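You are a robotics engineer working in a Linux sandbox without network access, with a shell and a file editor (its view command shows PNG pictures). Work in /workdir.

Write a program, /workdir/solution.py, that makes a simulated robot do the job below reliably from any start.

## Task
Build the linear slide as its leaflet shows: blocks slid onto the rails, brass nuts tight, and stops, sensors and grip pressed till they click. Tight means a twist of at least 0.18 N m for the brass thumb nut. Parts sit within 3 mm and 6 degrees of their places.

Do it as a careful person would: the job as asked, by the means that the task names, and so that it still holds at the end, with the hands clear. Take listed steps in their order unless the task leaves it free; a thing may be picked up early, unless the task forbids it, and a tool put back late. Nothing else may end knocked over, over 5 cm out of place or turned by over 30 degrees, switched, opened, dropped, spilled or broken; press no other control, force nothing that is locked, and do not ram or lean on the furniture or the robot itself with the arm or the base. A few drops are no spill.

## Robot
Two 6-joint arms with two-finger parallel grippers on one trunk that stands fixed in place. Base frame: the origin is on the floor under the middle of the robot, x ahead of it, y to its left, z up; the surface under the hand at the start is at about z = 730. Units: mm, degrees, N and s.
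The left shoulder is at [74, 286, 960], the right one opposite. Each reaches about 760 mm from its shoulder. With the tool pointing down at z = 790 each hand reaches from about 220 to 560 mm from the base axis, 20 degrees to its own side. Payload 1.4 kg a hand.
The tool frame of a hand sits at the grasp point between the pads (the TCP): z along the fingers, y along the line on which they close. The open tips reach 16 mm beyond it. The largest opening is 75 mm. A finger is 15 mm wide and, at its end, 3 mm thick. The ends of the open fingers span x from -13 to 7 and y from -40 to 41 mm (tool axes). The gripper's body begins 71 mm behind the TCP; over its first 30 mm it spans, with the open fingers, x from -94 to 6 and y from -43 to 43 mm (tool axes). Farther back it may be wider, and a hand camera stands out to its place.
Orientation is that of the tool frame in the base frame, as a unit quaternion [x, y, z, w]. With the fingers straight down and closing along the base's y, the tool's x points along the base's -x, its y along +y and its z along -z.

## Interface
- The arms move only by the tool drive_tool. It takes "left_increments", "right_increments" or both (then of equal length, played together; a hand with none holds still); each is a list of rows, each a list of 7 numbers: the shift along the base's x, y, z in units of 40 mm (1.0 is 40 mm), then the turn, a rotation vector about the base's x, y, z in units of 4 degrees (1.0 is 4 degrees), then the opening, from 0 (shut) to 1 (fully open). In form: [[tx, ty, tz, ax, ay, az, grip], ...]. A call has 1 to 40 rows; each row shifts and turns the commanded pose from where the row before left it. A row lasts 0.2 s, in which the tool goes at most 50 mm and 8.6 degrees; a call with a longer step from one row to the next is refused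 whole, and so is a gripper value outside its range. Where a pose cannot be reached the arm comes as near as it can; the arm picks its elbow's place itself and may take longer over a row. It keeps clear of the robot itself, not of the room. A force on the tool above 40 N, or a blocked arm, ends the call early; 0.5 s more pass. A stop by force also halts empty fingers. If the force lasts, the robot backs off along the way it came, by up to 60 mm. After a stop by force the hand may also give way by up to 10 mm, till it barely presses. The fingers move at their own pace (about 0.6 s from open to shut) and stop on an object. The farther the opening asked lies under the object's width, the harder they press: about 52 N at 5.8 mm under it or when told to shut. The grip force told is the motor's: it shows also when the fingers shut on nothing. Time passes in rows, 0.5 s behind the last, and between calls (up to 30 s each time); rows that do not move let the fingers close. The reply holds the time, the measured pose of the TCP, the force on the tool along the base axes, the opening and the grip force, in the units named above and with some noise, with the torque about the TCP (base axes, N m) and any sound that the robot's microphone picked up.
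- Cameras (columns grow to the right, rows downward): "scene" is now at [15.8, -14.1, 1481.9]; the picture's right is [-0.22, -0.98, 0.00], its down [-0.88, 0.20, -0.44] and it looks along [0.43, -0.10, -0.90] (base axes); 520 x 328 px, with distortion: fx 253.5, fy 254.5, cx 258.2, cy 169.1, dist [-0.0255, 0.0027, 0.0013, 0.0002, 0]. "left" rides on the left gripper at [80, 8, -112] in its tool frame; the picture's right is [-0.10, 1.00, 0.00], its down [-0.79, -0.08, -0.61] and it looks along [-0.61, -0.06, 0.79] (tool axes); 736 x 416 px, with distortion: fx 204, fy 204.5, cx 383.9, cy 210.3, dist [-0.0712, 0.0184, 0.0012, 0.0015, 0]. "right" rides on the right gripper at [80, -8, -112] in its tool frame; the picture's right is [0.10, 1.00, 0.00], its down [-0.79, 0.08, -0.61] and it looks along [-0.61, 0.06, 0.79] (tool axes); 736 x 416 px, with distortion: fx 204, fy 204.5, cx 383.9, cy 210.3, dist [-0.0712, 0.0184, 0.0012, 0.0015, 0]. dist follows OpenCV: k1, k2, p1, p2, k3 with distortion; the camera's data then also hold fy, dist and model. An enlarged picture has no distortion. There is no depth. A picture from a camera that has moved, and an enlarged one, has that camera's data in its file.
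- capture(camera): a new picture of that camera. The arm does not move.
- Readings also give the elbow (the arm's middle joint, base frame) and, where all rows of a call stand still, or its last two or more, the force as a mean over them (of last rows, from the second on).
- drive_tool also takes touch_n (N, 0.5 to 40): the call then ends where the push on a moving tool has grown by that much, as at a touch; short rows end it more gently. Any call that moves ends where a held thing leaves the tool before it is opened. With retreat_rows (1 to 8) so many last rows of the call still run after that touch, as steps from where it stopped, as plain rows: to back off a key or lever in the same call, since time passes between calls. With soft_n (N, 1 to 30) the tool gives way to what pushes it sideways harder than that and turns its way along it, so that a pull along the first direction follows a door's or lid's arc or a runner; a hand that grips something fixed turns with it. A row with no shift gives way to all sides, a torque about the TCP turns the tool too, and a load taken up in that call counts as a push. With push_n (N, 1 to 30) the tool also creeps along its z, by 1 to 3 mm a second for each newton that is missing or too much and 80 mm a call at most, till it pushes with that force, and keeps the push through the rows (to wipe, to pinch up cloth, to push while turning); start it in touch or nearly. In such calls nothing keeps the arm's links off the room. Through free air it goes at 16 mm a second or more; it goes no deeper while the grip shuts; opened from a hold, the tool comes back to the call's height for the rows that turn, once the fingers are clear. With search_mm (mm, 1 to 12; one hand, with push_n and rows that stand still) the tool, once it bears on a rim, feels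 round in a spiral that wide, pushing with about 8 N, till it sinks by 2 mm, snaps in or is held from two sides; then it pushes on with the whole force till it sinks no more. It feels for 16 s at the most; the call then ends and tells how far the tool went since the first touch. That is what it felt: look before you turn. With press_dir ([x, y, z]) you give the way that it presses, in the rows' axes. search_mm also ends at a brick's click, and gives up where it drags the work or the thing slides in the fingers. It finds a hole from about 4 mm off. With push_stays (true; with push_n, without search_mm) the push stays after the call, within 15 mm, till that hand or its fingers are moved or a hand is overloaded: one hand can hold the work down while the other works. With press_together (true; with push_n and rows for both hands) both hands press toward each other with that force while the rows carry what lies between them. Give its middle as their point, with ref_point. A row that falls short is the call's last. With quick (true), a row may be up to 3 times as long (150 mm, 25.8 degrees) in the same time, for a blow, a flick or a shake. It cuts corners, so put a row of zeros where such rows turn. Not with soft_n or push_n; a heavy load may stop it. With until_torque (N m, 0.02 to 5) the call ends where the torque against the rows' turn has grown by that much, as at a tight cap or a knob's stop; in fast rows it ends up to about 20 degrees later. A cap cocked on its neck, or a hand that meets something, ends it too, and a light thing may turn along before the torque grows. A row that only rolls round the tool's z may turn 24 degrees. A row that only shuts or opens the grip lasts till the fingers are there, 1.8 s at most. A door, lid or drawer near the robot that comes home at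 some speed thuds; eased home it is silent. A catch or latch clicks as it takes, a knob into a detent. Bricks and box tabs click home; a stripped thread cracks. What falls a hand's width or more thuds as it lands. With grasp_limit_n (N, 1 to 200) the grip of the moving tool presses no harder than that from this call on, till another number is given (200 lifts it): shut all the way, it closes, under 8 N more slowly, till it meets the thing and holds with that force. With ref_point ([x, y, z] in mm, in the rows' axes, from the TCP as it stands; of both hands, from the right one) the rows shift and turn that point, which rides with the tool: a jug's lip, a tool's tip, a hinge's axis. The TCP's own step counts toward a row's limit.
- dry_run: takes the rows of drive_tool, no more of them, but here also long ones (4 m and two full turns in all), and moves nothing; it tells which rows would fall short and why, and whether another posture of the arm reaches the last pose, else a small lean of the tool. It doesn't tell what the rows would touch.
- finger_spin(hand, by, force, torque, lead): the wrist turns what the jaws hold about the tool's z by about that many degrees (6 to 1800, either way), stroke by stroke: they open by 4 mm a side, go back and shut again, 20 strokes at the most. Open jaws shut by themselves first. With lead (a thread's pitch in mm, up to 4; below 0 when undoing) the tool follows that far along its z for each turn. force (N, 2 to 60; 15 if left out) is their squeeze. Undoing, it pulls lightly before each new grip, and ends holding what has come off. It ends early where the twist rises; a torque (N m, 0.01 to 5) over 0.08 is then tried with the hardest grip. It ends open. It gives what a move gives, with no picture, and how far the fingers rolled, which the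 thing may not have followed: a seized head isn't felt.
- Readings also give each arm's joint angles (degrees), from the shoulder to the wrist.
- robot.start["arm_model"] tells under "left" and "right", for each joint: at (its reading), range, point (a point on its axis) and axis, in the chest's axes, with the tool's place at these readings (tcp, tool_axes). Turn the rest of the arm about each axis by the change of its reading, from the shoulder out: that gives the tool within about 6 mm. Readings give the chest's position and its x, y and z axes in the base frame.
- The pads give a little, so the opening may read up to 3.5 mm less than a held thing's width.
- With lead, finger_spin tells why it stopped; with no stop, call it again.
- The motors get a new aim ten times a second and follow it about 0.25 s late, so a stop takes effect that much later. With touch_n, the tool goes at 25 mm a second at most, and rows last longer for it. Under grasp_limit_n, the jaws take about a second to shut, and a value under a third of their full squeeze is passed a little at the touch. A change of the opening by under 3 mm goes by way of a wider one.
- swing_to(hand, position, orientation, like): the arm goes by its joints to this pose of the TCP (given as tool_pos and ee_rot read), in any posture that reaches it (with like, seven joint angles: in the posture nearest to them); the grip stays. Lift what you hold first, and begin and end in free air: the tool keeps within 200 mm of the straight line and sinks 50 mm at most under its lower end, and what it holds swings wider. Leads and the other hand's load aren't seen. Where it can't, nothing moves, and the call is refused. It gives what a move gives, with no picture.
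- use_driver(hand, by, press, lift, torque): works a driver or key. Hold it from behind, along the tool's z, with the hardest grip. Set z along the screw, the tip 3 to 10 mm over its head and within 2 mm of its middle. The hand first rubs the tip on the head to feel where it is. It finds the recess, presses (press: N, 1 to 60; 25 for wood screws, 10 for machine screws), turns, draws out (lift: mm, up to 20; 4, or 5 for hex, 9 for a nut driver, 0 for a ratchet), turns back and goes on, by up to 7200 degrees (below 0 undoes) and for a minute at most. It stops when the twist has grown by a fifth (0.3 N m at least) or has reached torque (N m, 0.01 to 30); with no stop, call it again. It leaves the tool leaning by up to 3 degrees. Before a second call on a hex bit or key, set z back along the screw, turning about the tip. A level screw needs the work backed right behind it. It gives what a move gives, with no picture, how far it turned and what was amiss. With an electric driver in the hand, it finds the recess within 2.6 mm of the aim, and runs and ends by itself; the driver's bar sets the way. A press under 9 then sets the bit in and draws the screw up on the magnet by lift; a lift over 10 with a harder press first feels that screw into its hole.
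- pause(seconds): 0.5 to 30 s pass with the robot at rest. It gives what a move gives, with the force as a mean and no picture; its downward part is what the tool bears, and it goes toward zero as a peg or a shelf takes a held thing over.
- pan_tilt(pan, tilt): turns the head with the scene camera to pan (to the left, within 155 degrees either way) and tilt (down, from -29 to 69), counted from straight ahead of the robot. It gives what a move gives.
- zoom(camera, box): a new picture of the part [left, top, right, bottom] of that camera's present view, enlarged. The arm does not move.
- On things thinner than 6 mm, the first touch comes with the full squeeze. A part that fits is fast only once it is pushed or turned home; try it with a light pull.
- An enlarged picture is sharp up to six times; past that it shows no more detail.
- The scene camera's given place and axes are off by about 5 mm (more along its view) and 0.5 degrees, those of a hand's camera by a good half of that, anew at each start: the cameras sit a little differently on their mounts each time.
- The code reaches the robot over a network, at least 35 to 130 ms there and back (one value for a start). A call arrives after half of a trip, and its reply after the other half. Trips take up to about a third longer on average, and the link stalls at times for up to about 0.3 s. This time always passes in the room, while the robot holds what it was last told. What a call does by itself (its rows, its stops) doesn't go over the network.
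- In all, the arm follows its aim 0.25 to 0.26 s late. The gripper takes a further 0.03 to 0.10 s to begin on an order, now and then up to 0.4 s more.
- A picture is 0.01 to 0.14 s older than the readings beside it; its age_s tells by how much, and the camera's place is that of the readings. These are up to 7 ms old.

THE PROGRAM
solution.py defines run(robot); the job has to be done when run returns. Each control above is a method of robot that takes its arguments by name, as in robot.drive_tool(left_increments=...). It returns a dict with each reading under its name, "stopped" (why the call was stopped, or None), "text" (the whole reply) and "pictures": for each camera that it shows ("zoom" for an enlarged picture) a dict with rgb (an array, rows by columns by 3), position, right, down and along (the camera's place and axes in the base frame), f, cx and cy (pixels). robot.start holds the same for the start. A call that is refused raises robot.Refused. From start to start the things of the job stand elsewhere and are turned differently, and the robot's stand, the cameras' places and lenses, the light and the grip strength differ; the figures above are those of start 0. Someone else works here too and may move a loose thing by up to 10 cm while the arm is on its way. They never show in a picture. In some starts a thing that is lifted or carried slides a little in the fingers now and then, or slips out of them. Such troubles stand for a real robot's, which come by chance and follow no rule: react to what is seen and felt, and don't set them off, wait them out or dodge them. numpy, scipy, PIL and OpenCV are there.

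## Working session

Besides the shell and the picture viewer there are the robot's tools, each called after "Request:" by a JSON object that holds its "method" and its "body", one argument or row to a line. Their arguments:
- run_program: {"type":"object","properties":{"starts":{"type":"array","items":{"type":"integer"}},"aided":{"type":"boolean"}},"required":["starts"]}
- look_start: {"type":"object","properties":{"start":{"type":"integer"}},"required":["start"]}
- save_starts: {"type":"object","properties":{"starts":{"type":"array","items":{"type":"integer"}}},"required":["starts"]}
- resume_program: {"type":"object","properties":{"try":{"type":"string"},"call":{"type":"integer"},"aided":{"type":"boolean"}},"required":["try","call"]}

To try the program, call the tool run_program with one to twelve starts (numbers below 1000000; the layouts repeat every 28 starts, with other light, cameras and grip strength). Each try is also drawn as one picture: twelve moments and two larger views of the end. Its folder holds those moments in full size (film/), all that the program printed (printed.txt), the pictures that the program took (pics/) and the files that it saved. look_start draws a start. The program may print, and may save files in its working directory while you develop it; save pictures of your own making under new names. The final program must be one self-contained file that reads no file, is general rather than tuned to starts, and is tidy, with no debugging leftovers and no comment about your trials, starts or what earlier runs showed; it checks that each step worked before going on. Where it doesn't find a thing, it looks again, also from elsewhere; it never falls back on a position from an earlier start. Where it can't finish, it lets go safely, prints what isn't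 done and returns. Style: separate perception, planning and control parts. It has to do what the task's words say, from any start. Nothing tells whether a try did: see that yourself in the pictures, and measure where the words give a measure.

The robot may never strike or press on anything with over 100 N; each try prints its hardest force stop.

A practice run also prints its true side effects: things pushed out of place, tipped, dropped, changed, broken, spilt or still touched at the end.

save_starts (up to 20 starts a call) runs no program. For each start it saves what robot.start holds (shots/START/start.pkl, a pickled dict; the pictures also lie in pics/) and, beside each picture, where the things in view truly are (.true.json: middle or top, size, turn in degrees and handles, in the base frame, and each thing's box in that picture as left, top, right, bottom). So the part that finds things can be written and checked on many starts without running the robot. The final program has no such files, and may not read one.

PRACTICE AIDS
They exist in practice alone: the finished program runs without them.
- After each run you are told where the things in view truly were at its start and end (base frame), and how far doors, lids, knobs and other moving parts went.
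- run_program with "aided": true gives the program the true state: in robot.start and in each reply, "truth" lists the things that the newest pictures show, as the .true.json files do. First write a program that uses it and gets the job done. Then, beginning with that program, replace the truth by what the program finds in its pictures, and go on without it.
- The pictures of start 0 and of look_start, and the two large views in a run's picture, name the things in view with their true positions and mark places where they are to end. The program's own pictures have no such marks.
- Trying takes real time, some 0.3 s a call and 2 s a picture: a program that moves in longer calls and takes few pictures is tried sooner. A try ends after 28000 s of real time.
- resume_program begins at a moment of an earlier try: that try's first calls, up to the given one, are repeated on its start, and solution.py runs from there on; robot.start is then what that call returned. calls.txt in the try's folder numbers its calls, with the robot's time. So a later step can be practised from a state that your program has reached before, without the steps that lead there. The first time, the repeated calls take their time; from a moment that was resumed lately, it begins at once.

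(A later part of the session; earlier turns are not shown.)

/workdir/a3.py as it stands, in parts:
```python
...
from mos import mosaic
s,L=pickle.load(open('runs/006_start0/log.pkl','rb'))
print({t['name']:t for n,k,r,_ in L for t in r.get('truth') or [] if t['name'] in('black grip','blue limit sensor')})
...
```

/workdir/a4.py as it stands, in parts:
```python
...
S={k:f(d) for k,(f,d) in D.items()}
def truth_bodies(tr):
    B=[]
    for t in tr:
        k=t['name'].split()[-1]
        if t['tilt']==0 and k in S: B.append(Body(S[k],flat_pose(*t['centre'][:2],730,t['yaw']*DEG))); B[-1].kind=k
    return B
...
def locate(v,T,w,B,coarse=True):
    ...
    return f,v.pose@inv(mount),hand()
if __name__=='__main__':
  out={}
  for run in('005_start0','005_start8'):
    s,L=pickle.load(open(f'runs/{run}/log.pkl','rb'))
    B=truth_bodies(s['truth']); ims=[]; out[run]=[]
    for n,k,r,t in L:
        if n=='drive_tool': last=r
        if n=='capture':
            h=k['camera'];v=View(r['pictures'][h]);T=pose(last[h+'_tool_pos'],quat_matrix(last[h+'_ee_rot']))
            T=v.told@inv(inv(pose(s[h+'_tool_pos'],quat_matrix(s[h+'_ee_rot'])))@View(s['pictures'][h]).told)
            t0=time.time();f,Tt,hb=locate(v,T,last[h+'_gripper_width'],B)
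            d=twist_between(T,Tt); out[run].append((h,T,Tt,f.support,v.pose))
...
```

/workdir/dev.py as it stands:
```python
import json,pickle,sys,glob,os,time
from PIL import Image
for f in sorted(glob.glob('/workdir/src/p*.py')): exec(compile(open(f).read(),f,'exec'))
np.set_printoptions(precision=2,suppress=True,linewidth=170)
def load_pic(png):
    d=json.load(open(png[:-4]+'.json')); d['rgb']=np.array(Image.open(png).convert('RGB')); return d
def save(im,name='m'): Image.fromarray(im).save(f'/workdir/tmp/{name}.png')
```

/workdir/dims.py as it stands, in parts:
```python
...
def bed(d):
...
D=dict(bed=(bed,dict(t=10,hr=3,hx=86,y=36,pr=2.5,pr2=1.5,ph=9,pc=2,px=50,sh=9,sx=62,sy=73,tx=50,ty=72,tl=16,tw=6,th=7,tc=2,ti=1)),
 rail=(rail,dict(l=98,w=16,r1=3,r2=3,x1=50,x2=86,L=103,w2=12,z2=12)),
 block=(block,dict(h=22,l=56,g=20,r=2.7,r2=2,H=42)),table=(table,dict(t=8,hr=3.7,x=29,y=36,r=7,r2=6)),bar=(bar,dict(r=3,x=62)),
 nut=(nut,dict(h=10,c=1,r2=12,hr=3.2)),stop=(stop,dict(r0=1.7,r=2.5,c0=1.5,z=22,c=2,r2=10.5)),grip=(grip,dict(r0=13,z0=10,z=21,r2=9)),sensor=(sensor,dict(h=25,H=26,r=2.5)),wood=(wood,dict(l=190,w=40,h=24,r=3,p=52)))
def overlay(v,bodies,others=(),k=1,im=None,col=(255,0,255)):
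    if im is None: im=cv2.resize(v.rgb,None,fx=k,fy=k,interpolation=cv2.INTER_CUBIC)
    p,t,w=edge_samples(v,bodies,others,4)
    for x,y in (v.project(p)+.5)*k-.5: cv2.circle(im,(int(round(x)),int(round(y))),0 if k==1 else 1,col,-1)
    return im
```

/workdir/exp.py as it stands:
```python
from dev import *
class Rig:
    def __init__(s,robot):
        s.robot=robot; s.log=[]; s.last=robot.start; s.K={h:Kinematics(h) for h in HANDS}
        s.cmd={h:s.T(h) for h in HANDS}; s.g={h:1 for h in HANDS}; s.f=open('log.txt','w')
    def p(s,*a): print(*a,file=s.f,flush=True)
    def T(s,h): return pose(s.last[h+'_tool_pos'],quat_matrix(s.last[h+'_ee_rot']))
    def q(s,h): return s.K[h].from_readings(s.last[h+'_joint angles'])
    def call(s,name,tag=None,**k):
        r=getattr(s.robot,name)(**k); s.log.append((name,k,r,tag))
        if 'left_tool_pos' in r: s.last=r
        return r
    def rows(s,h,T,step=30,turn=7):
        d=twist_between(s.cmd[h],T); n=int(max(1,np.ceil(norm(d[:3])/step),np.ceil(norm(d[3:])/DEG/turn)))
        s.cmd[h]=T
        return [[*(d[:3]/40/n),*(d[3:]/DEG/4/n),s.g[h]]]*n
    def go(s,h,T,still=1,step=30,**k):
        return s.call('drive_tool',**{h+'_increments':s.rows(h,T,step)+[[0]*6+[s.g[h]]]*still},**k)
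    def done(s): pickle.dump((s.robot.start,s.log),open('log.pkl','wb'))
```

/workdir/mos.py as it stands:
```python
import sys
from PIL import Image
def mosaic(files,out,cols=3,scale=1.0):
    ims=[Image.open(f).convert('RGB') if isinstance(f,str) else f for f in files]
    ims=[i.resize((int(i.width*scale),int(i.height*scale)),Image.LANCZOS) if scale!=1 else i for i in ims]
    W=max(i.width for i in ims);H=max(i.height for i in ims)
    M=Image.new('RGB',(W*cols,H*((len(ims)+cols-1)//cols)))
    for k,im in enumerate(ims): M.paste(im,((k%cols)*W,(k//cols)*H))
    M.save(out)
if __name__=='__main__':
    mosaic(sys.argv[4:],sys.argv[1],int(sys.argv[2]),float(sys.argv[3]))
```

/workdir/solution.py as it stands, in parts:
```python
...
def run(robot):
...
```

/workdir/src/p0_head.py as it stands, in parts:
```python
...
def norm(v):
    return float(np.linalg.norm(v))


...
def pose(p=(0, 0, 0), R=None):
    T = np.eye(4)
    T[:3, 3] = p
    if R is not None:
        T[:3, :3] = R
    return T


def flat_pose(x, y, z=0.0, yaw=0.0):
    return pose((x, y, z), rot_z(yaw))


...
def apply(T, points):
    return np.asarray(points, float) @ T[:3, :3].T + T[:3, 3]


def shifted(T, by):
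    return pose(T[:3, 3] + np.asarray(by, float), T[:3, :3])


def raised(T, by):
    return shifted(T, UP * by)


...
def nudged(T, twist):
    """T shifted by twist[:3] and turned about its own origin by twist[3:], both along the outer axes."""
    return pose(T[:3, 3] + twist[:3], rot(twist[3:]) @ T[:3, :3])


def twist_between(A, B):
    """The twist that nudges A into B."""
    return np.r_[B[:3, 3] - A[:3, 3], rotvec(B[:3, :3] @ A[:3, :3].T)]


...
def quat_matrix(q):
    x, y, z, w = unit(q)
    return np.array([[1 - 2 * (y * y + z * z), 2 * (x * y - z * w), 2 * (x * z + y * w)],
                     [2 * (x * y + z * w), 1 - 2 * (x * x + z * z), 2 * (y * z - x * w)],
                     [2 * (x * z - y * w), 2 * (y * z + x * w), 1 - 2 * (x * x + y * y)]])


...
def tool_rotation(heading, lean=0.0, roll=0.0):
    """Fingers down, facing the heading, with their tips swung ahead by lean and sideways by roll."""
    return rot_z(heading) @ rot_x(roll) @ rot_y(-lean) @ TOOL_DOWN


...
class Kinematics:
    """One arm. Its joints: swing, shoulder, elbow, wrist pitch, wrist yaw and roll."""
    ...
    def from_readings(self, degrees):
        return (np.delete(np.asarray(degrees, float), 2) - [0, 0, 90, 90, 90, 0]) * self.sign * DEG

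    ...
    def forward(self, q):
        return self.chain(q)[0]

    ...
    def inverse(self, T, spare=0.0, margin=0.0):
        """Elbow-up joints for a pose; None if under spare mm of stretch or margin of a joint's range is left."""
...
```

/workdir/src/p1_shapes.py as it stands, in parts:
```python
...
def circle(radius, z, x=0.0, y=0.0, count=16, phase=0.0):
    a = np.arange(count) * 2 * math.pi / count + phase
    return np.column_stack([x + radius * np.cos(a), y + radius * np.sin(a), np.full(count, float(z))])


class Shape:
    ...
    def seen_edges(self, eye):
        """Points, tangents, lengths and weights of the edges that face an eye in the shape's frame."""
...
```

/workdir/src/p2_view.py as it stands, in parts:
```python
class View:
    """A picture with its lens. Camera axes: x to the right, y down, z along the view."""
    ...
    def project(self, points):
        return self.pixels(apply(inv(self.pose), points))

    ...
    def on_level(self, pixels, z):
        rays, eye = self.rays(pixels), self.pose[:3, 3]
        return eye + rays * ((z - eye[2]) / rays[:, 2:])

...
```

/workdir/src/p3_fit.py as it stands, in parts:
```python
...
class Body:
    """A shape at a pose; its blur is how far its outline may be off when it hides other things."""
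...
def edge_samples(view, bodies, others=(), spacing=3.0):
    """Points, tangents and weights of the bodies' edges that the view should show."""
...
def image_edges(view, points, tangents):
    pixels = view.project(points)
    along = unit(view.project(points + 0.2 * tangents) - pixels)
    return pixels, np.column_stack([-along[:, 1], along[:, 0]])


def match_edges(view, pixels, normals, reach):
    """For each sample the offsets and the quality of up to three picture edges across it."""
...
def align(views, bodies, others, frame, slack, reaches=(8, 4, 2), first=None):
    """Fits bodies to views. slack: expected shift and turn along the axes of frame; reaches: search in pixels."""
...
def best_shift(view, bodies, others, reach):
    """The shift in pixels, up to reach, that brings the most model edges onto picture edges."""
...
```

View /workdir/tmp/m.png

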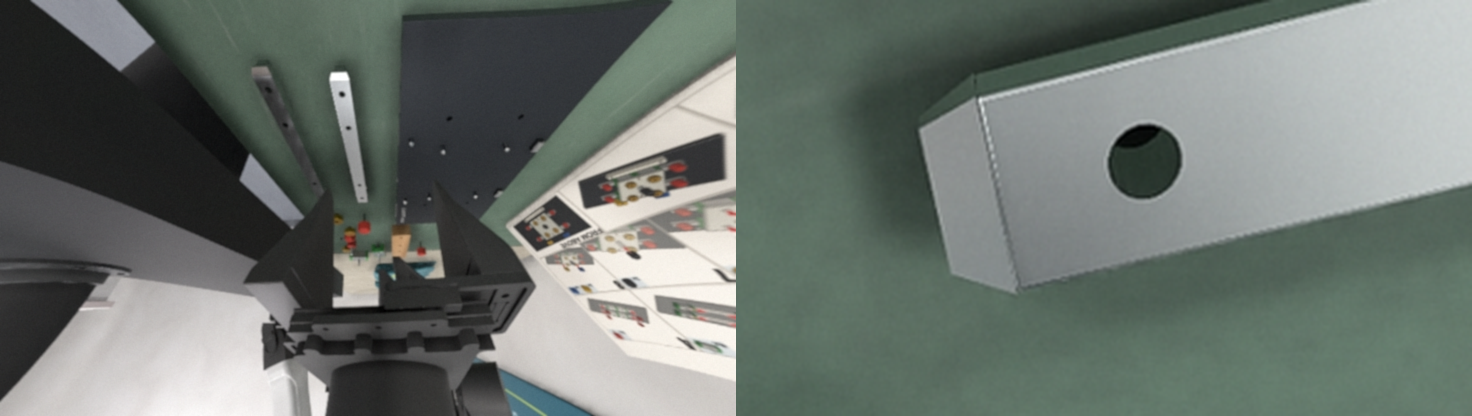

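```bash
cd /workdir; cat src/p3_fit.py >> src/p2_view.py; rm src/p3_fit.py; export OMP_NUM_THREADS=1; python3 a4.py
```

```text
r 0.90 [  3.7 -11.4   2.9] [-1.6  2.3  1.9] [1.06 2.   0.47] 0.2
r 0.91 [  3.1 -12.8   3.3] [-1.8  2.6  1.9] [0.56 1.23 0.24] 0.2
r 0.89 [ 0.6 -9.3  2.6] [-1.8  2.6  2.7] [0.75 0.73 0.27] 0.2
r 0.72 [ -3.2 -14.3  -3.8] [-2.5 -4.   1.7] [2.52 0.78 0.67] 0.2
r 0.84 [-0.6 -8.   1.2] [-1.5  2.5  2.7] [0.58 0.51 0.35] 0.2
r 0.82 [  1.9 -16.7  -4. ] [-3.1  2.3  1.9] [0.4  0.58 0.18] 0.2
r 0.72 [  2.2 -17.2  -9.7] [-3.5  1.9  1.9] [0.53 0.41 0.29] 0.2
r 0.93 [ 3.5 -9.1  0.3] [-0.6  1.8  2.2] [2.84 4.78 1.32] 0.2
r 0.90 [  3.4 -12.    2.1] [-1.9  2.   2.1] [2.32 2.11 0.71] 0.2
r 0.90 [  3.5 -10.1   0.3] [-1.9  3.3  2.3] [2.22 1.01 0.7 ] 0.2
r 0.87 [  4.6 -12.4   2.9] [-1.6  2.4  2.2] [0.54 1.3  0.23] 0.2
r 0.91 [  4.4 -12.2   2.8] [-1.6  2.3  2. ] [0.54 1.2  0.23] 0.2
r 0.90 [  4.5 -12.1   2.9] [-1.7  2.4  2. ] [0.53 1.19 0.23] 0.2
r 0.91 [  4.1 -11.9   2.9] [-1.6  2.3  2.1] [0.53 1.19 0.23] 0.2
r 0.75 [ 3.6 -8.7  1.8] [-1.8  1.9  2. ] [0.62 1.5  0.28] 0.2
r 0.48 [3.6 1.3 1.9] [-1.8  1.9  2. ] [1.86 2.73 0.75] 0.2
r 0.92 [  3.8 -11.6   2.8] [-1.7  2.3  2.1] [0.51 1.22 0.22] 0.2
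r 0.90 [  3.8 -11.7   2.7] [-1.7  2.3  2. ] [0.5  1.16 0.22] 0.2
l 0.88 [ 3.4  8.2 -5.1] [ 2.4 -1.   0.8] [0.97 2.01 0.43] 0.2
l 0.88 [ 2.5  8.9 -4.4] [ 2.7 -0.8  0.7] [0.56 1.22 0.24] 0.2
l 0.82 [ 1.3  7.4 -5.4] [ 2.9 -0.4  0.5] [0.66 0.65 0.29] 0.2
l 0.92 [ 4.9  8.6 -4.1] [ 2.9 -0.3  0.8] [1.78 0.88 0.48] 0.2
l 0.84 [-0.8  7.  -6.2] [ 3.1 -0.4  0.2] [0.43 0.54 0.31] 0.2
l 0.83 [ 3.  11.1 -7.6] [ 2.8 -0.6  1.4] [0.37 0.58 0.17] 0.2
l 0.76 [  2.4  10.8 -10. ] [ 2.4 -0.   1.5] [0.5  0.38 0.24] 0.2
l 0.85 [ 3.4  5.  -2.6] [ 3.  -0.2  0.4] [3.83 5.31 1.82] 0.1
l 0.91 [ 4.6 10.4 -5.6] [ 2.7 -0.8  0.5] [1.85 1.71 1.  ] 0.2
l 0.87 [ 1.9  5.5 -2.8] [2.8 0.2 0.8] [2.2  1.13 0.69] 0.2
l 0.87 [ 3.7  9.  -4.7] [ 2.4 -1.1  0.5] [0.54 1.21 0.24] 0.2
```

View /workdir/tmp/m.png

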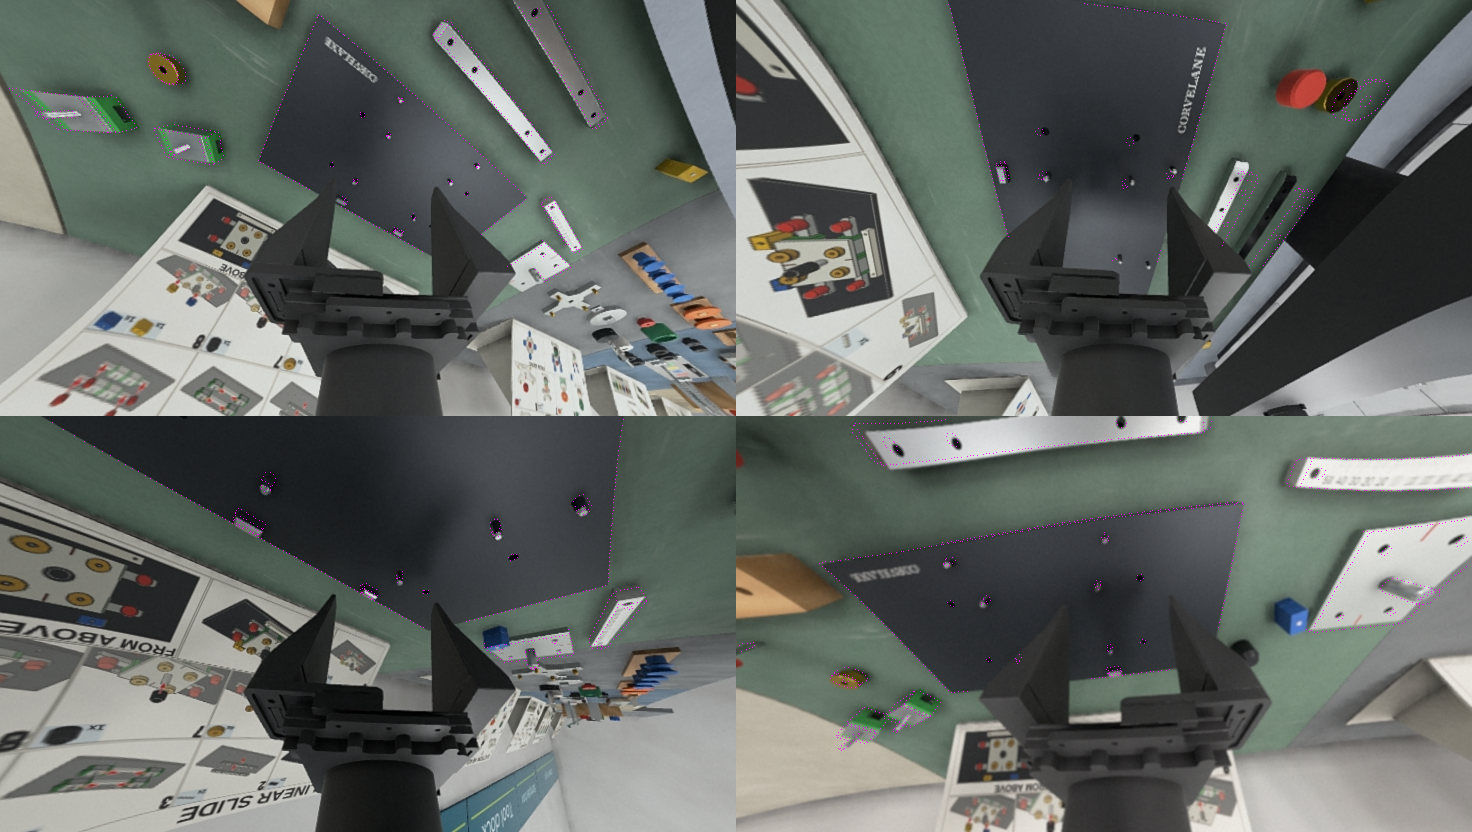

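```bash
cd /workdir; export OMP_NUM_THREADS=1; cat > a5.py <<'EOF'
from a4 import *
from scipy.spatial import cKDTree
def fit_dims(fn,d,groups,iters=(5,3,2,2,1.5),fixed=(),sig=3):
    """groups: [views, pose, others]"""
    keys=[k for k in d if k not in fixed]; d0=dict(d); d=dict(d)
    for reach in iters:
        sh=fn(d); pert=[fn({**d,k:d[k]+0.02}) for k in keys]
        H=np.eye(len(keys))/sig**2; g=-np.array([d[k]-d0[k] for k in keys])/sig**2; keep=[]
        for G in groups:
            Js=[];Ks=[];rs=[];ws=[]
            for v in G[0]:
                P=G[1];p,t,w=edge_samples(v,[Body(sh,P)],G[2],2)
                if len(p)<5: continue
                px,n=image_edges(v,p,t); z=max(1,(v.focal[0]/204)**.7)
                off,q=match_edges(v,px,n,reach*z); sc=max(.6,reach*z*.35)
                b=q/(1+(off/sc)**2)**2; pk=(np.arange(len(p)),b.argmax(1))
                rate=np.column_stack([np.sum((v.project(p+.1*a)-px)*n,1)/.1 for a in P[:3,:3].T])
                loc=apply(inv(P),p); eye=apply(inv(P),v.pose[:3,3])
                e0=sh.seen_edges(eye)[:,:3]; i0=cKDTree(e0).query(loc)[1]; K=[]
                for s2 in pert:
                    e=s2.seen_edges(eye)[:,:3]; dist,i=cKDTree(e).query(loc)
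                    K.append(np.sum((e[i]-loc)*rate,1)/.02*(dist<0.05))
                Js.append(np.hstack([rate,np.cross(loc,rate)]));Ks.append(np.array(K).T);rs.append(off[pk]);ws.append(w*b[pk]/sc**2*.3)
            if not Js: continue
            J,K,r,w=map(np.concatenate,(Js,Ks,rs,ws))
            pr=np.diag(1/np.array(G[3] if len(G)>3 else [10,10,10,.05,.05,.05])**2)
            cur=twist_between(np.eye(4),inv(G[4])@G[1]) if len(G)>4 else np.zeros(6)
            A=np.linalg.inv((J.T*w)@J+pr); Bm=(J.T*w)@K; gj=(J.T*w)@r-pr@cur
            H+=(K.T*w)@K-Bm.T@A@Bm; g+=(K.T*w)@r-Bm.T@A@gj; keep.append((G,A,Bm,gj))
        x=np.linalg.solve(H,g)
        for k,dx in zip(keys,x): d[k]+=dx
        for G,A,Bm,gj in keep: G[1]=G[1]@nudged(np.eye(4),A@(gj-Bm@x))
    sd=np.sqrt(np.diag(np.linalg.inv(H)))
    print(fn.__name__,' '.join('%s=%.2f(%.2f)'%(k,d[k],s) for k,s in zip(keys,sd)))
    return d
if __name__=='__main__':
    D['bed'][1]['t']=15
    for k in D:
        for kk in D[k][1]: D[k][1][kk]+=0.037
    S['bed']=bed(D['bed'][1])
    groups=[];close={}
    for run in('005_start0','005_start8','006_start0'):
        s,L=pickle.load(open(f'runs/{run}/log.pkl','rb'))
        tr={(t['name'],tuple(t['centre'])):t for t in s['truth']}
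        tr.update({(t['name'],tuple(t['centre'])):t for n,k,r,_ in L for t in r.get('truth') or []})
        B=truth_bodies(tr.values()); seen=[]
        if run[-1]=='0': B.append(Body(S['wood'],flat_pose(329,-312,730,math.pi/2))); B[-1].kind='wood'
        for n,k,r,tag in L:
            if n=='drive_tool': last=r
            if n=='capture' and tag!='hand':
                h=k['camera'];v=View(r['pictures'][h]);T=pose(last[h+'_tool_pos'],quat_matrix(last[h+'_ee_rot']))
                if any(norm(v.told[:3,3]-p)<10 for p in seen) and not tag: continue
                seen.append(v.told[:3,3])
                f,Tt,hb=locate(v,T,last[h+'_gripper_width'],B)
                if tag:
                    f=align([v],B,hb,v.pose,[10,10,10,.05,.05,.05],(10,6,4,2,2)); v.pose=inv(f.motion)@v.pose
                if tag in(None,'pin','tab'): groups.append([[v],B[0].pose,hb+B[1:]])
            if n=='zoom' and tag!='hand':
                z=View(r['pictures']['zoom']); z.pose=v.pose@inv(v.told)@z.told
                if tag in(None,'pin','tab'): groups[-1][0].append(z)
                else:
                    kind={'blue':'sensor'}.get(tag,tag); c=[b for b in B if b.kind==kind]
                    if c:
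                        b=min(c,key=lambda b:norm(z.project(b.pose[:3,3])-[368,208]) if kind!='rail' else -b.pose[0,3])
                        close.setdefault(kind,[]).append([[z],b.pose,hb,[1,1,.3,.003,.003,.02],b.pose])
    pickle.dump((groups,close),open('tmp/groups.pkl','wb'))
    d=fit_dims(bed,D['bed'][1],groups)
    ims=[Image.fromarray(overlay(G[0][-1],[Body(bed(d),G[1])],G[2])[:,118:618]) for G in groups[-4::2]]
    for k,G in close.items():
        fn,d=D[k]; d=fit_dims(fn,d,G,(5,4,3,2,2,1.5,1))
        ims+=[Image.fromarray(overlay(g[0][-1],[Body(fn(d),g[1])],g[2])[:,118:618]) for g in G[:1]]
    mosaic(ims,'tmp/m.png',4)
EOF
python3 a5.py
```

```text
bed t=15.03(2.57) hr=2.93(0.07) hx=86.14(0.12) y=36.11(0.10) pr=2.33(0.08) pr2=1.62(0.12) ph=9.79(0.51) pc=1.23(0.62) px=50.08(0.14) sh=8.78(0.70) sx=62.11(0.32) sy=72.54(0.22) tx=50.35(0.18) ty=72.69(0.21) tl=15.30(0.33) tw=7.08(0.22) th=7.31(0.52) tc=3.86(0.46) ti=0.66(0.13)
block h=22.12(0.27) l=54.09(0.12) g=19.43(0.05) r=2.16(0.06) r2=1.78(0.15) H=42.25(0.50)
stop r0=1.74(3.00) r=1.68(1.22) c0=2.20(2.69) z=24.60(0.90) c=2.95(0.71) r2=10.58(0.15)
nut h=10.55(0.41) c=0.60(0.54) r2=12.75(0.06) hr=3.47(0.08)
wood l=192.05(1.37) w=39.74(0.30) h=23.72(1.36) r=3.32(0.06) p=51.70(0.39)
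rail l=97.68(0.55) w=15.74(0.07) r1=2.85(0.06) r2=2.85(0.19) x1=50.04(0.56) x2=86.02(0.55) L=102.82(0.55) w2=12.31(0.24) z2=11.03(0.32)
table t=8.06(0.20) hr=3.83(0.04) x=28.21(0.05) y=36.07(0.05) r=6.96(0.05) r2=5.68(0.08)
bar r=2.89(0.04) x=61.90(0.09)
sensor h=25.37(0.23) H=25.60(0.28) r=2.52(0.05)
grip r0=12.83(0.07) z0=10.92(0.59) z=20.02(0.21) r2=9.05(0.05)
```

View /workdir/tmp/m.png

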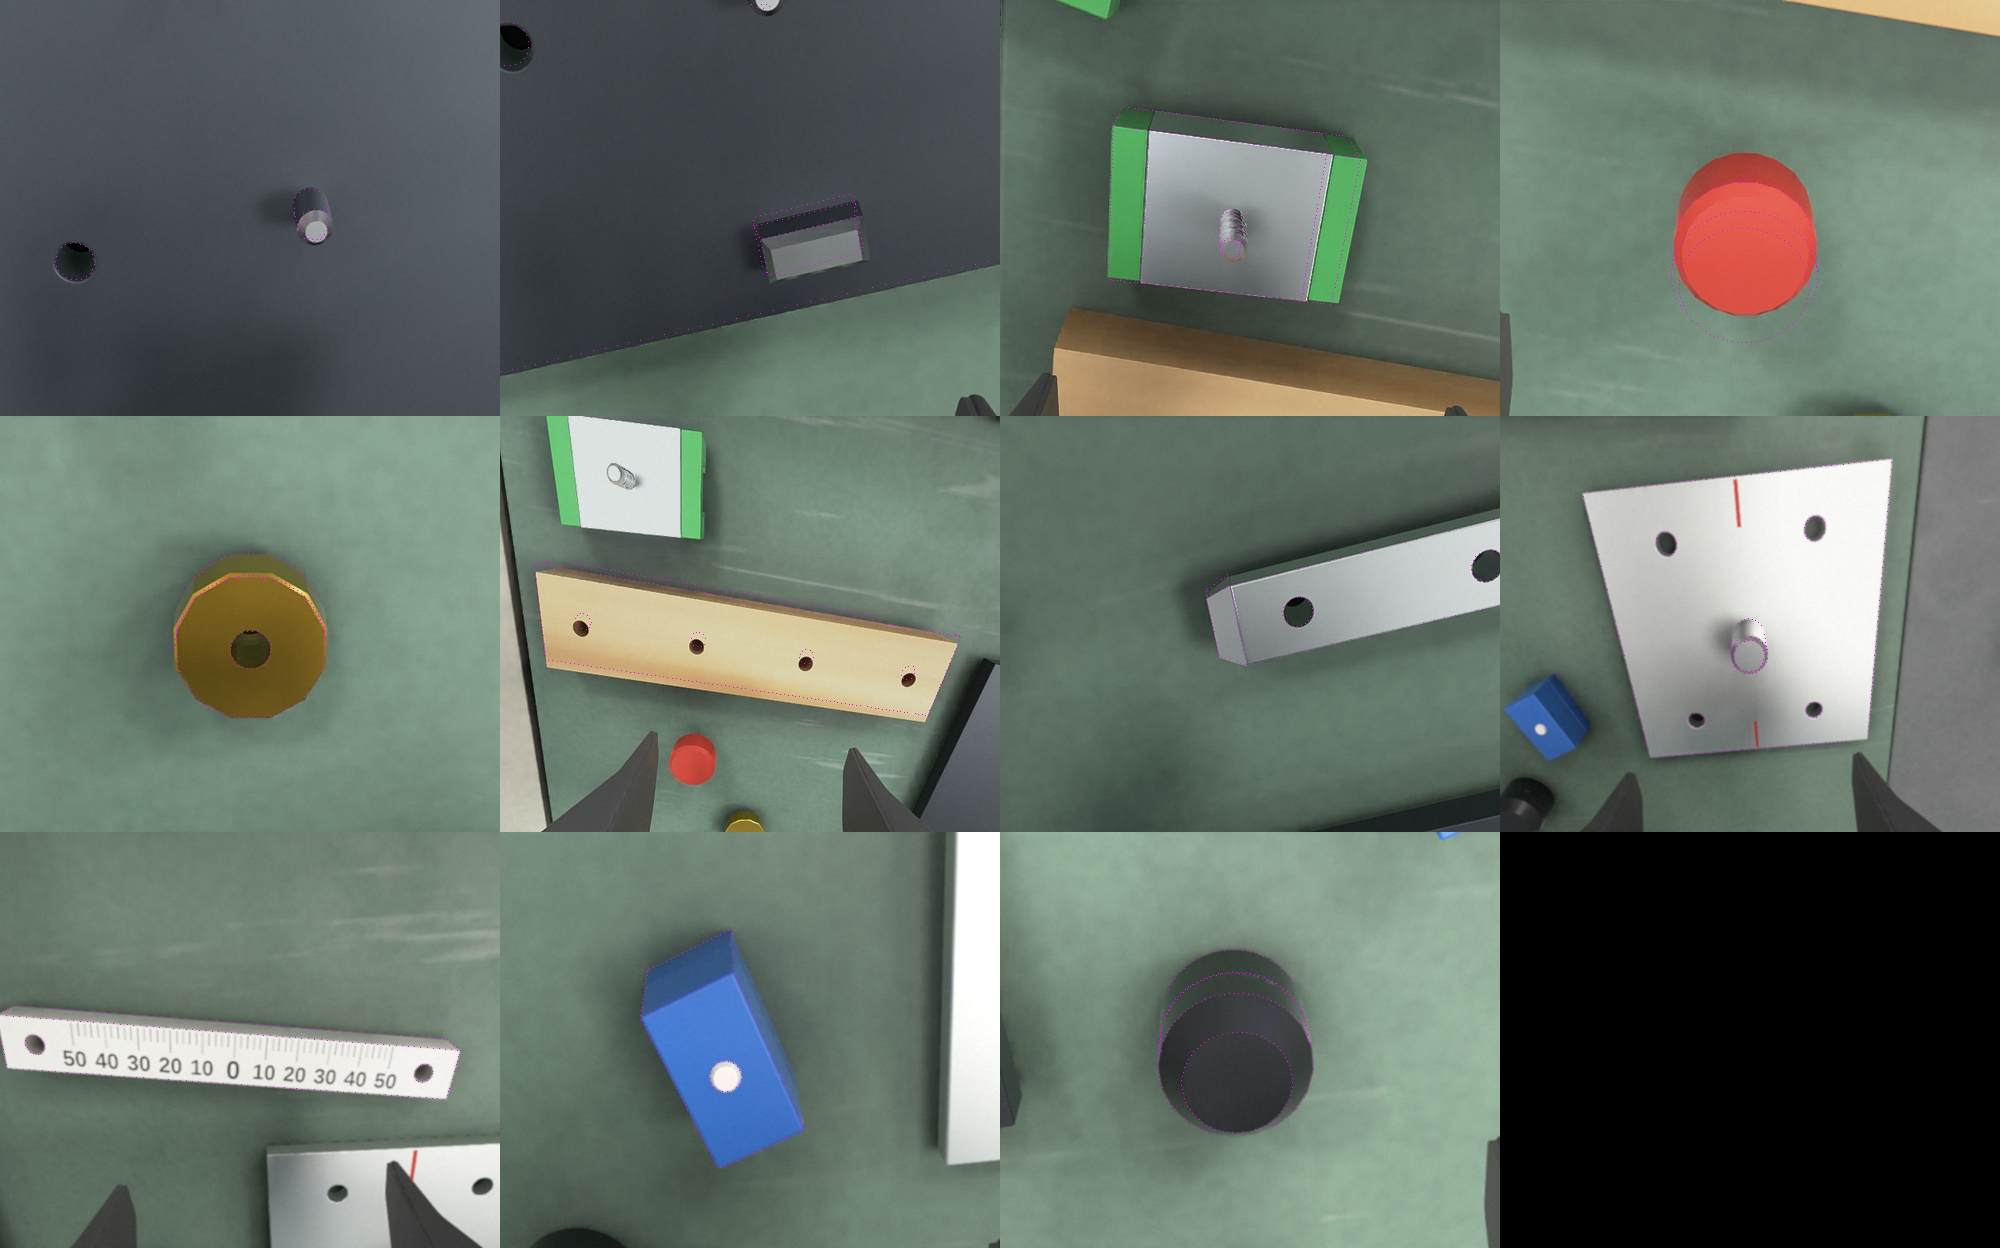

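```bash
cd /workdir; export OMP_NUM_THREADS=1; cat > a6.py <<'EOF'
from a5 import *
import dev
groups,close=pickle.load(open('tmp/groups.pkl','rb'))
def regrab(fn,d,G,slack,reach=40):
    z=G[0][-1]; b=Body(fn(d),G[1]); best=None
    for r in (0.1,reach/3,reach):
        b.pose=G[1]; sh=best_shift(z,[b],G[2],r)
        c=z.on_level([[368,208]],G[1][2,3]+12)[0]; c2=z.on_level([[368,208]+sh],G[1][2,3]+12)[0]
        b.pose=shifted(G[1],c2-c)
        f=align(G[0],[b],G[2],b.pose,slack,(14,8,4,2,2))
        if best is None or f.support>best[0]: best=(f.support,f.motion@b.pose)
    G[1]=best[1]
    if len(G)>4: G[4]=G[1]
    return round(best[0],2)
d=dict(t=12,hr=2.95,hx=86,y=36,pr=2.5,pr2=1.5,ph=12.5,pc=2,px=50,sh=11,sx=62,sy=73,tx=50,ty=73,tl=16,tw=8,th=8,tc=2,ti=1.5)
d={k:v+.013 for k,v in d.items()}
print([regrab(bed,d,G,[5,5,5,.05,.05,.05],15) for G in groups])
d=fit_dims(bed,d,groups,(4,3,2,2,1.5,1.5,1,1))
ims=[Image.fromarray(overlay(G[0][-1],[Body(bed(d),G[1])],G[2],2)[216:616,536:1036]) for G in groups[-4:]]
for k,ch in(('block',dict(r=2.5)),('stop',{}),('wood',dict(l=192,p=52))):
    fn,d=D[k];d={k:v+.013 for k,v in {**d,**ch}.items()};G=close[k]
    print([regrab(fn,d,g,[5,5,3,.02,.02,.05]) for g in G])
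    for g in G: g[3]=[3,3,3,.01,.01,.02]
    d=fit_dims(fn,d,G,(5,4,3,2,2,1.5,1))
    ims+=[Image.fromarray(overlay(g[0][-1],[Body(fn(d),g[1])],g[2])[:,118:618]) for g in G[:1]]
mosaic(ims,'tmp/m.png',4,.8)
# scene: bed thickness, wood height, lying stop
V=[View(load_pic(f'runs/003_start0/pics/{i:03d}_zoom.png')) for i in range(13,21)]
s,L=pickle.load(open('runs/006_start0/log.pkl','rb'))
B=truth_bodies(s['truth'])[1:]
f=align(V,B,[],B[0].pose,[10,10,10,.02,.02,.02],(25,16,10,6,3,2),first=pose((-6,3,0)));print(f.support,f.spread)
for v in V: v.pose=inv(f.motion)@v.pose
P=flat_pose(405,-22,730,-math.pi/2)
fit_dims(bed,dict(D['bed'][1],t=12.01,ph=12.1,sh=11.1,pc=2.05,tl=16.1,tw=8.1,ty=73),[[V,P,[],[1,1,.05,.0003,.0003,.02],P]],(1.5,1,1,.5))
P=flat_pose(331,-312,730,-math.pi/2)
fit_dims(wood,dict(D['wood'][1],l=192.1,w=40.1,h=25.1),[[V,P,[],[4,4,.05,.0003,.0003,.02],P]],(4,3,2,1.5,1,1,.5))
for n,k,r,tag in L:
    if n=='zoom' and tag=='stopl':
        save(cv2.resize(r['pictures']['zoom']['rgb'][100:380,300:520],None,fx=3,fy=3,interpolation=cv2.INTER_CUBIC),'m2');break
EOF
python3 a6.py
```

```text
[0.86, 0.78, 0.74, 0.45]
bed t=12.01(2.57) hr=2.92(0.06) hx=86.08(0.10) y=36.00(0.09) pr=2.40(0.06) pr2=1.53(0.06) ph=11.48(0.30) pc=1.88(0.36) px=50.01(0.10) sh=11.10(0.61) sx=62.14(0.26) sy=72.73(0.21) tx=50.07(0.14) ty=73.24(0.13) tl=15.19(0.18) tw=6.95(0.10) th=7.94(0.33) tc=1.82(0.23) ti=0.85(0.08)
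[0.88, 0.84, 0.76, 0.83]
block h=22.07(0.44) l=55.86(0.09) g=20.13(0.04) r=2.78(0.04) r2=1.96(0.12) H=42.01(0.58)
[0.64, 0.98]
stop r0=1.71(3.00) r=2.51(3.00) c0=1.51(3.00) z=22.68(0.39) c=2.78(0.27) r2=10.50(0.06)
[0.95, 0.95]
wood l=190.23(1.71) w=40.01(0.37) h=25.48(1.12) r=3.34(0.05) p=52.09(0.47)
0.7917161164173938 [0.07 0.05 0.13 0.   0.   0.  ]
bed t=12.54(0.16) hr=2.95(0.11) hx=86.09(0.15) y=36.02(0.11) pr=1.94(0.17) pr2=1.42(0.11) ph=11.54(0.38) pc=2.79(0.63) px=50.08(0.14) sh=10.83(1.41) sx=61.95(0.23) sy=72.92(0.57) tx=49.67(0.18) ty=73.30(0.37) tl=14.88(0.38) tw=7.48(0.27) th=6.25(0.63) tc=0.03(0.32) ti=0.05(0.17)
wood l=190.24(0.20) w=39.90(0.12) h=25.43(0.37) r=3.38(0.09) p=52.06(0.11)
```

View /workdir/tmp/m.png

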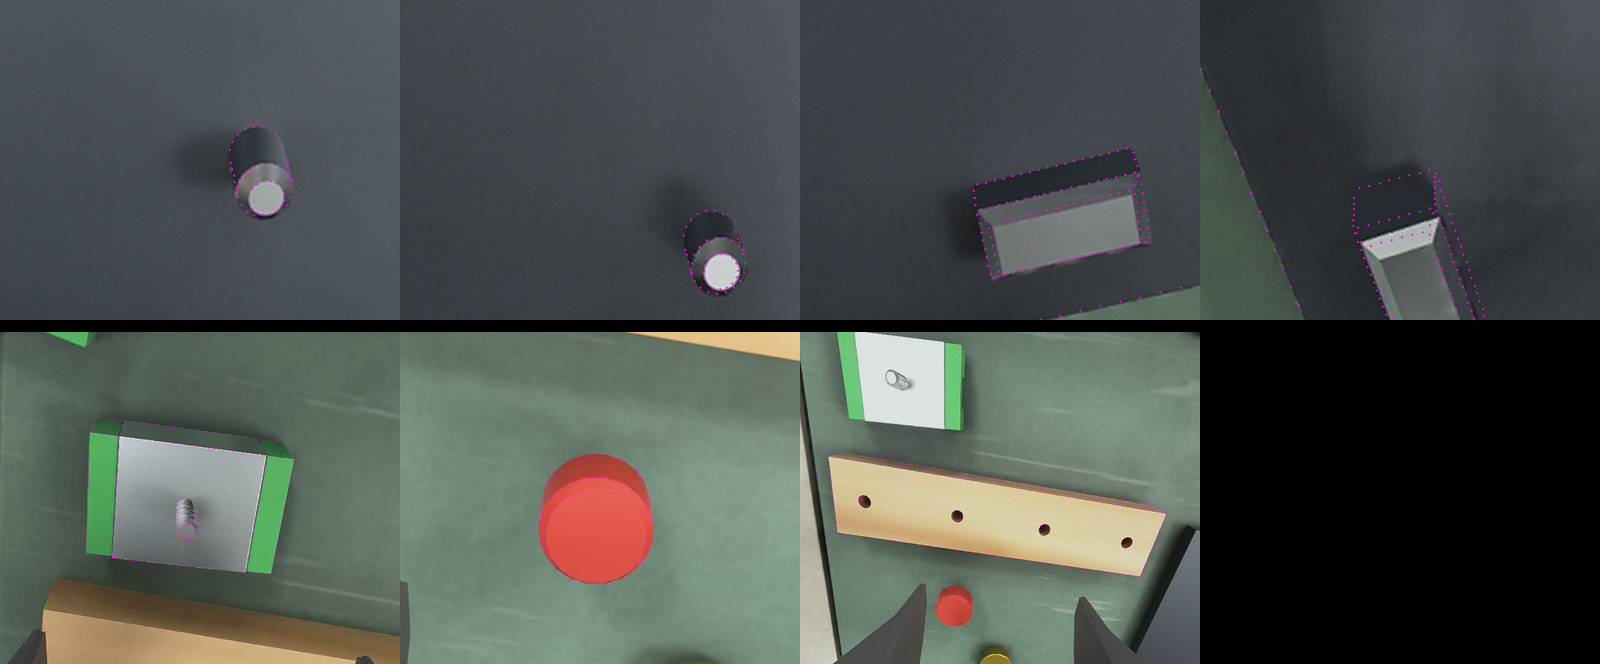

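```bash
cd /workdir; cat > solution.py <<'EOF'
import sys; sys.path.insert(0,'/workdir')
from exp import *
def run(robot):
    g=Rig(robot); h='right'; K=g.K[h]
    g.go('left',pose([200,480,950],tool_rotation(0.5)))
    bed=robot.start['truth'][0]['centre']
    T=pose([bed[0]+10,bed[1]-70,815],tool_rotation(0.6,0.1)); q0=K.inverse(T)
    g.go(h,raised(T,50)); g.go(h,T)
    amp=np.array([0.5,1,-1,0.8,0.8,0.8])*DEG
    seq=list(np.arange(0,3,.25))+list(np.arange(3,-3,-.2))+list(np.arange(-3,3.01,.2))
    for i,a in enumerate(seq):
        g.go(h,K.forward(q0+a*amp),still=0,tag=a*amp+q0)
        if i%2==0: g.call('zoom',camera=h,box=[110,0,640,300])
    for i in range(6): g.call('pause',seconds=1.0,tag=a*amp+q0)
    g.done()
EOF
```

```text
(no output)
```

Request:
{"method": "run_program", "body": {
  "starts": [0,8],
  "aided": true
}}

```text
start 0: the program ran to its end; ended at 88 s after 119 calls; force stops 0; side effects: none; picture: runs/007_start0/film.png
truly, at the start (base frame, mm): slide bed middle [405.0, -22.0, 742.0], turned -90.0 degrees; slide rail middle [267.0, 9.0, 737.0], turned -92.0 degrees; slide rail middle [206.0, 18.0, 737.0], turned 88.0 degrees; runner block middle [544.0, -361.0, 751.0], turned -56.0 degrees; runner block middle [275.0, -369.0, 751.0], turned -86.0 degrees; runner block middle [516.0, -262.0, 751.0], turned -65.0 degrees; runner block middle [211.0, -414.0, 751.0], turned -8.0 degrees; slide table middle [407.0, 314.0, 748.0], turned 89.0 degrees; white scale bar middle [315.0, 252.0, 737.0], turned 82.0 degrees; brass thumb nut middle [186.0, -352.0, 737.0], turned 160.0 degrees; red end stop middle [205.0, -253.0, 742.0], turned -63.0 degrees; brass thumb nut middle [205.0, -158.0, 737.0], turned 125.0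 degrees; red end stop middle [390.0, -335.0, 749.0], turned -37.0 degrees; brass thumb nut middle [219.0, -223.0, 737.0], turned 167.0 degrees; red end stop middle [207.0, -311.0, 749.0], turned -73.0 degrees; brass thumb nut middle [449.0, -298.0, 737.0], turned 144.0 degrees
truly, at the end (base frame, mm): slide bed middle [405.0, -22.0, 742.0], turned -90.0 degrees; slide rail middle [267.0, 9.0, 737.0], turned -92.0 degrees; slide rail middle [206.0, 18.0, 737.0], turned 88.0 degrees; runner block middle [544.0, -361.0, 751.0], turned -56.0 degrees; runner block middle [275.0, -369.0, 751.0], turned -86.0 degrees; runner block middle [516.0, -262.0, 751.0], turned -65.0 degrees; runner block middle [211.0, -414.0, 751.0], turned -8.0 degrees; slide table middle [407.0, 314.0, 748.0], turned 89.0 degrees; white scale bar middle [315.0, 252.0, 737.0], turned 82.0 degrees; brass thumb nut middle [186.0, -352.0, 737.0], turned 160.0 degrees; red end stop middle [205.0, -253.0, 742.0], turned -63.0 degrees; brass thumb nut middle [205.0, -158.0, 737.0], turned 125.0 degrees; red end stop middle [390.0, -335.0, 749.0], turned -37.0 degrees; brass thumb nut middle [219.0, -223.0, 737.0], turned 167.0 degrees; red end stop middle [207.0, -311.0, 749.0], turned -73.0 degrees; brass thumb nut middle [449.0, -298.0, 737.0], turned 144.0 degrees

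start 8: the program ran to its end; ended at 74 s after 119 calls; force stops 0; side effects: none; picture: runs/007_start8/film.png
truly, at the start (base frame, mm): slide bed middle [405.0, -72.0, 742.0], turned -90.0 degrees; slide rail middle [267.0, -35.0, 737.0], turned -96.0 degrees; slide rail middle [202.0, -23.0, 737.0], turned 100.0 degrees; runner block middle [474.0, -295.0, 751.0], turned -102.0 degrees; runner block middle [479.0, -378.0, 751.0], turned 130.0 degrees; runner block middle [401.0, -323.0, 751.0], turned -77.0 degrees; runner block middle [558.0, -368.0, 751.0], turned -19.0 degrees; slide table middle [494.0, 270.0, 748.0], turned -82.0 degrees; white scale bar middle [284.0, 287.0, 737.0], turned 25.0 degrees; brass thumb nut middle [189.0, -293.0, 737.0], turned 55.0 degrees; red end stop middle [267.0, -186.0, 749.0], turned -89.0 degrees; brass thumb nut middle [234.0, -410.0, 737.0], turned 75.0 degrees; red end stop middle [631.0, -352.0, 749.0], turned 36.0 degrees; brass thumb nut middle [402.0, -400.0, 737.0], turned 61.0 degrees; red end stop middle [223.0, -348.0, 749.0], turned 70.0 degrees; brass thumb nut middle [223.0, -184.0, 737.0], turned -102.0 degrees
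truly, at the end (base frame, mm): slide bed middle [405.0, -72.0, 742.0], turned -90.0 degrees; slide rail middle [267.0, -35.0, 737.0], turned -96.0 degrees; slide rail middle [202.0, -23.0, 737.0], turned 100.0 degrees; runner block middle [474.0, -295.0, 751.0], turned -102.0 degrees; runner block middle [479.0, -378.0, 751.0], turned 130.0 degrees; runner block middle [401.0, -323.0, 751.0], turned -77.0 degrees; runner block middle [558.0, -368.0, 751.0], turned -19.0 degrees; slide table middle [494.0, 270.0, 748.0], turned -82.0 degrees; white scale bar middle [284.0, 287.0, 737.0], turned 25.0 degrees; brass thumb nut middle [189.0, -293.0, 737.0], turned 55.0 degrees; red end stop middle [267.0, -186.0, 749.0], turned -89.0 degrees; brass thumb nut middle [234.0, -410.0, 737.0], turned 75.0 degrees; red end stop middle [631.0, -352.0, 749.0], turned 36.0 degrees; brass thumb nut middle [402.0, -400.0, 737.0], turned 61.0 degrees; red end stop middle [223.0, -348.0, 749.0], turned 70.0 degrees; brass thumb nut middle [223.0, -184.0, 737.0], turned -102.0 degrees
```

```bash
cd /workdir; export OMP_NUM_THREADS=1; python3 -c "import matplotlib" ; cat > plot.py <<'EOF'
import numpy as np, cv2
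from PIL import Image
COL=[(200,0,0),(0,130,0),(0,0,220),(200,120,0),(150,0,150),(0,150,150)]
def plot(series,title='',W=330,H=240):
    im=np.full((H,W,3),255,np.uint8)
    X=np.concatenate([s[0] for s in series]);Y=np.concatenate([s[1] for s in series])
    x0,x1,y0,y1=X.min(),X.max()+1e-9,Y.min(),Y.max()+1e-9
    f=lambda x,y:np.c_[(np.array(x)-x0)/(x1-x0)*(W-50)+45,H-18-(np.array(y)-y0)/(y1-y0)*(H-36)].astype(np.int32)
    if y0<0<y1: cv2.polylines(im,[f([x0,x1],[0,0])],False,(190,190,190))
    for i,(x,y) in enumerate(series):
        p=f(x,y);cv2.polylines(im,[p],False,COL[i%6],1,cv2.LINE_AA)
        for q in p: cv2.circle(im,tuple(map(int,q)),1,COL[i%6],-1)
    for t,p in((title,(60,12)),('%.2f'%y1,(0,22)),('%.2f'%y0,(0,H-18)),('%.1f'%x0,(40,H-3)),('%.1f'%x1,(W-40,H-3))): cv2.putText(im,t,p,0,.4,(0,0,0))
    return Image.fromarray(im)
EOF
cat > a7.py <<'EOF'
from a4 import *
from plot import plot
S['bed']=bed(dict(t=12,hr=2.95,hx=86,y=36,pr=2.45,pr2=1.5,ph=11.7,pc=2,px=50,sh=11.5,sx=62,sy=73,tx=50,ty=73,tl=15,tw=7,th=9,tc=2,ti=1))
ims=[]
for run in('007_start0','007_start8'):
    s,L=pickle.load(open(f'runs/{run}/log.pkl','rb'));h='right';K=Kinematics(h);B=truth_bodies(s['truth'])
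    mount=inv(pose(s[h+'_tool_pos'],quat_matrix(s[h+'_ee_rot'])))@View(s['pictures'][h]).told
    C=[];Q=[];E=[];corr=None;Q2=[]
    for n,k,r,tag in L:
        if tag is not None: C.append(tag);Q.append(K.from_readings(r[h+'_joint angles']))
        if n=='zoom':
            v=View(r['pictures']['zoom']);T=v.told@inv(mount)
            if corr is not None: v.pose=v.told@corr
            f,Tt,hb=locate(v,T,75,B,corr is None)
            f=align([v],B[:3],hb,v.pose,[10,10,10,.05,.05,.05],(8,4,2,2)); v.pose=inv(f.motion)@v.pose;Tt=v.pose@inv(mount)
            corr=inv(v.told)@v.pose
            E.append(np.r_[len(C)-1,(K.inverse(Tt)-K.inverse(T))/DEG,Tt[:3,3]-T[:3,3]]);Q2.append(K.inverse(T))
    C,Q,E=map(np.array,(C,Q,E))
    ims+=[plot([(np.arange(len(C)),(C-Q)[:,j]/DEG),(np.arange(len(C)),(Q[:,j]-C[0,j])/DEG)],'lag, q %d'%j) for j in range(6)]
    ims+=[plot([(E[:,0],E[:,1+j])],'true-read %d'%j) for j in range(6)]
    ims+=[plot([(E[:,0],E[:,7+j])],'true-read '+'xyz'[j]) for j in range(3)]+[Image.new('RGB',(5,5))]*3
mosaic(ims,'tmp/m.png',6)
EOF
python3 a7.py
```

```text
Traceback (most recent call last):
  File "<string>", line 1, in <module>
    import matplotlib
ModuleNotFoundError: No module named 'matplotlib'
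Traceback (most recent call last):
  File "/workdir/a7.py", line 17, in <module>
    E.append(np.r_[len(C)-1,(K.inverse(Tt)-K.inverse(T))/DEG,Tt[:3,3]-T[:3,3]]);Q2.append(K.inverse(T))
                             ~~~~~~~~~~~~~^~~~~~~~~~~~~
TypeError: unsupported operand type(s) for -: 'NoneType' and 'float'
```

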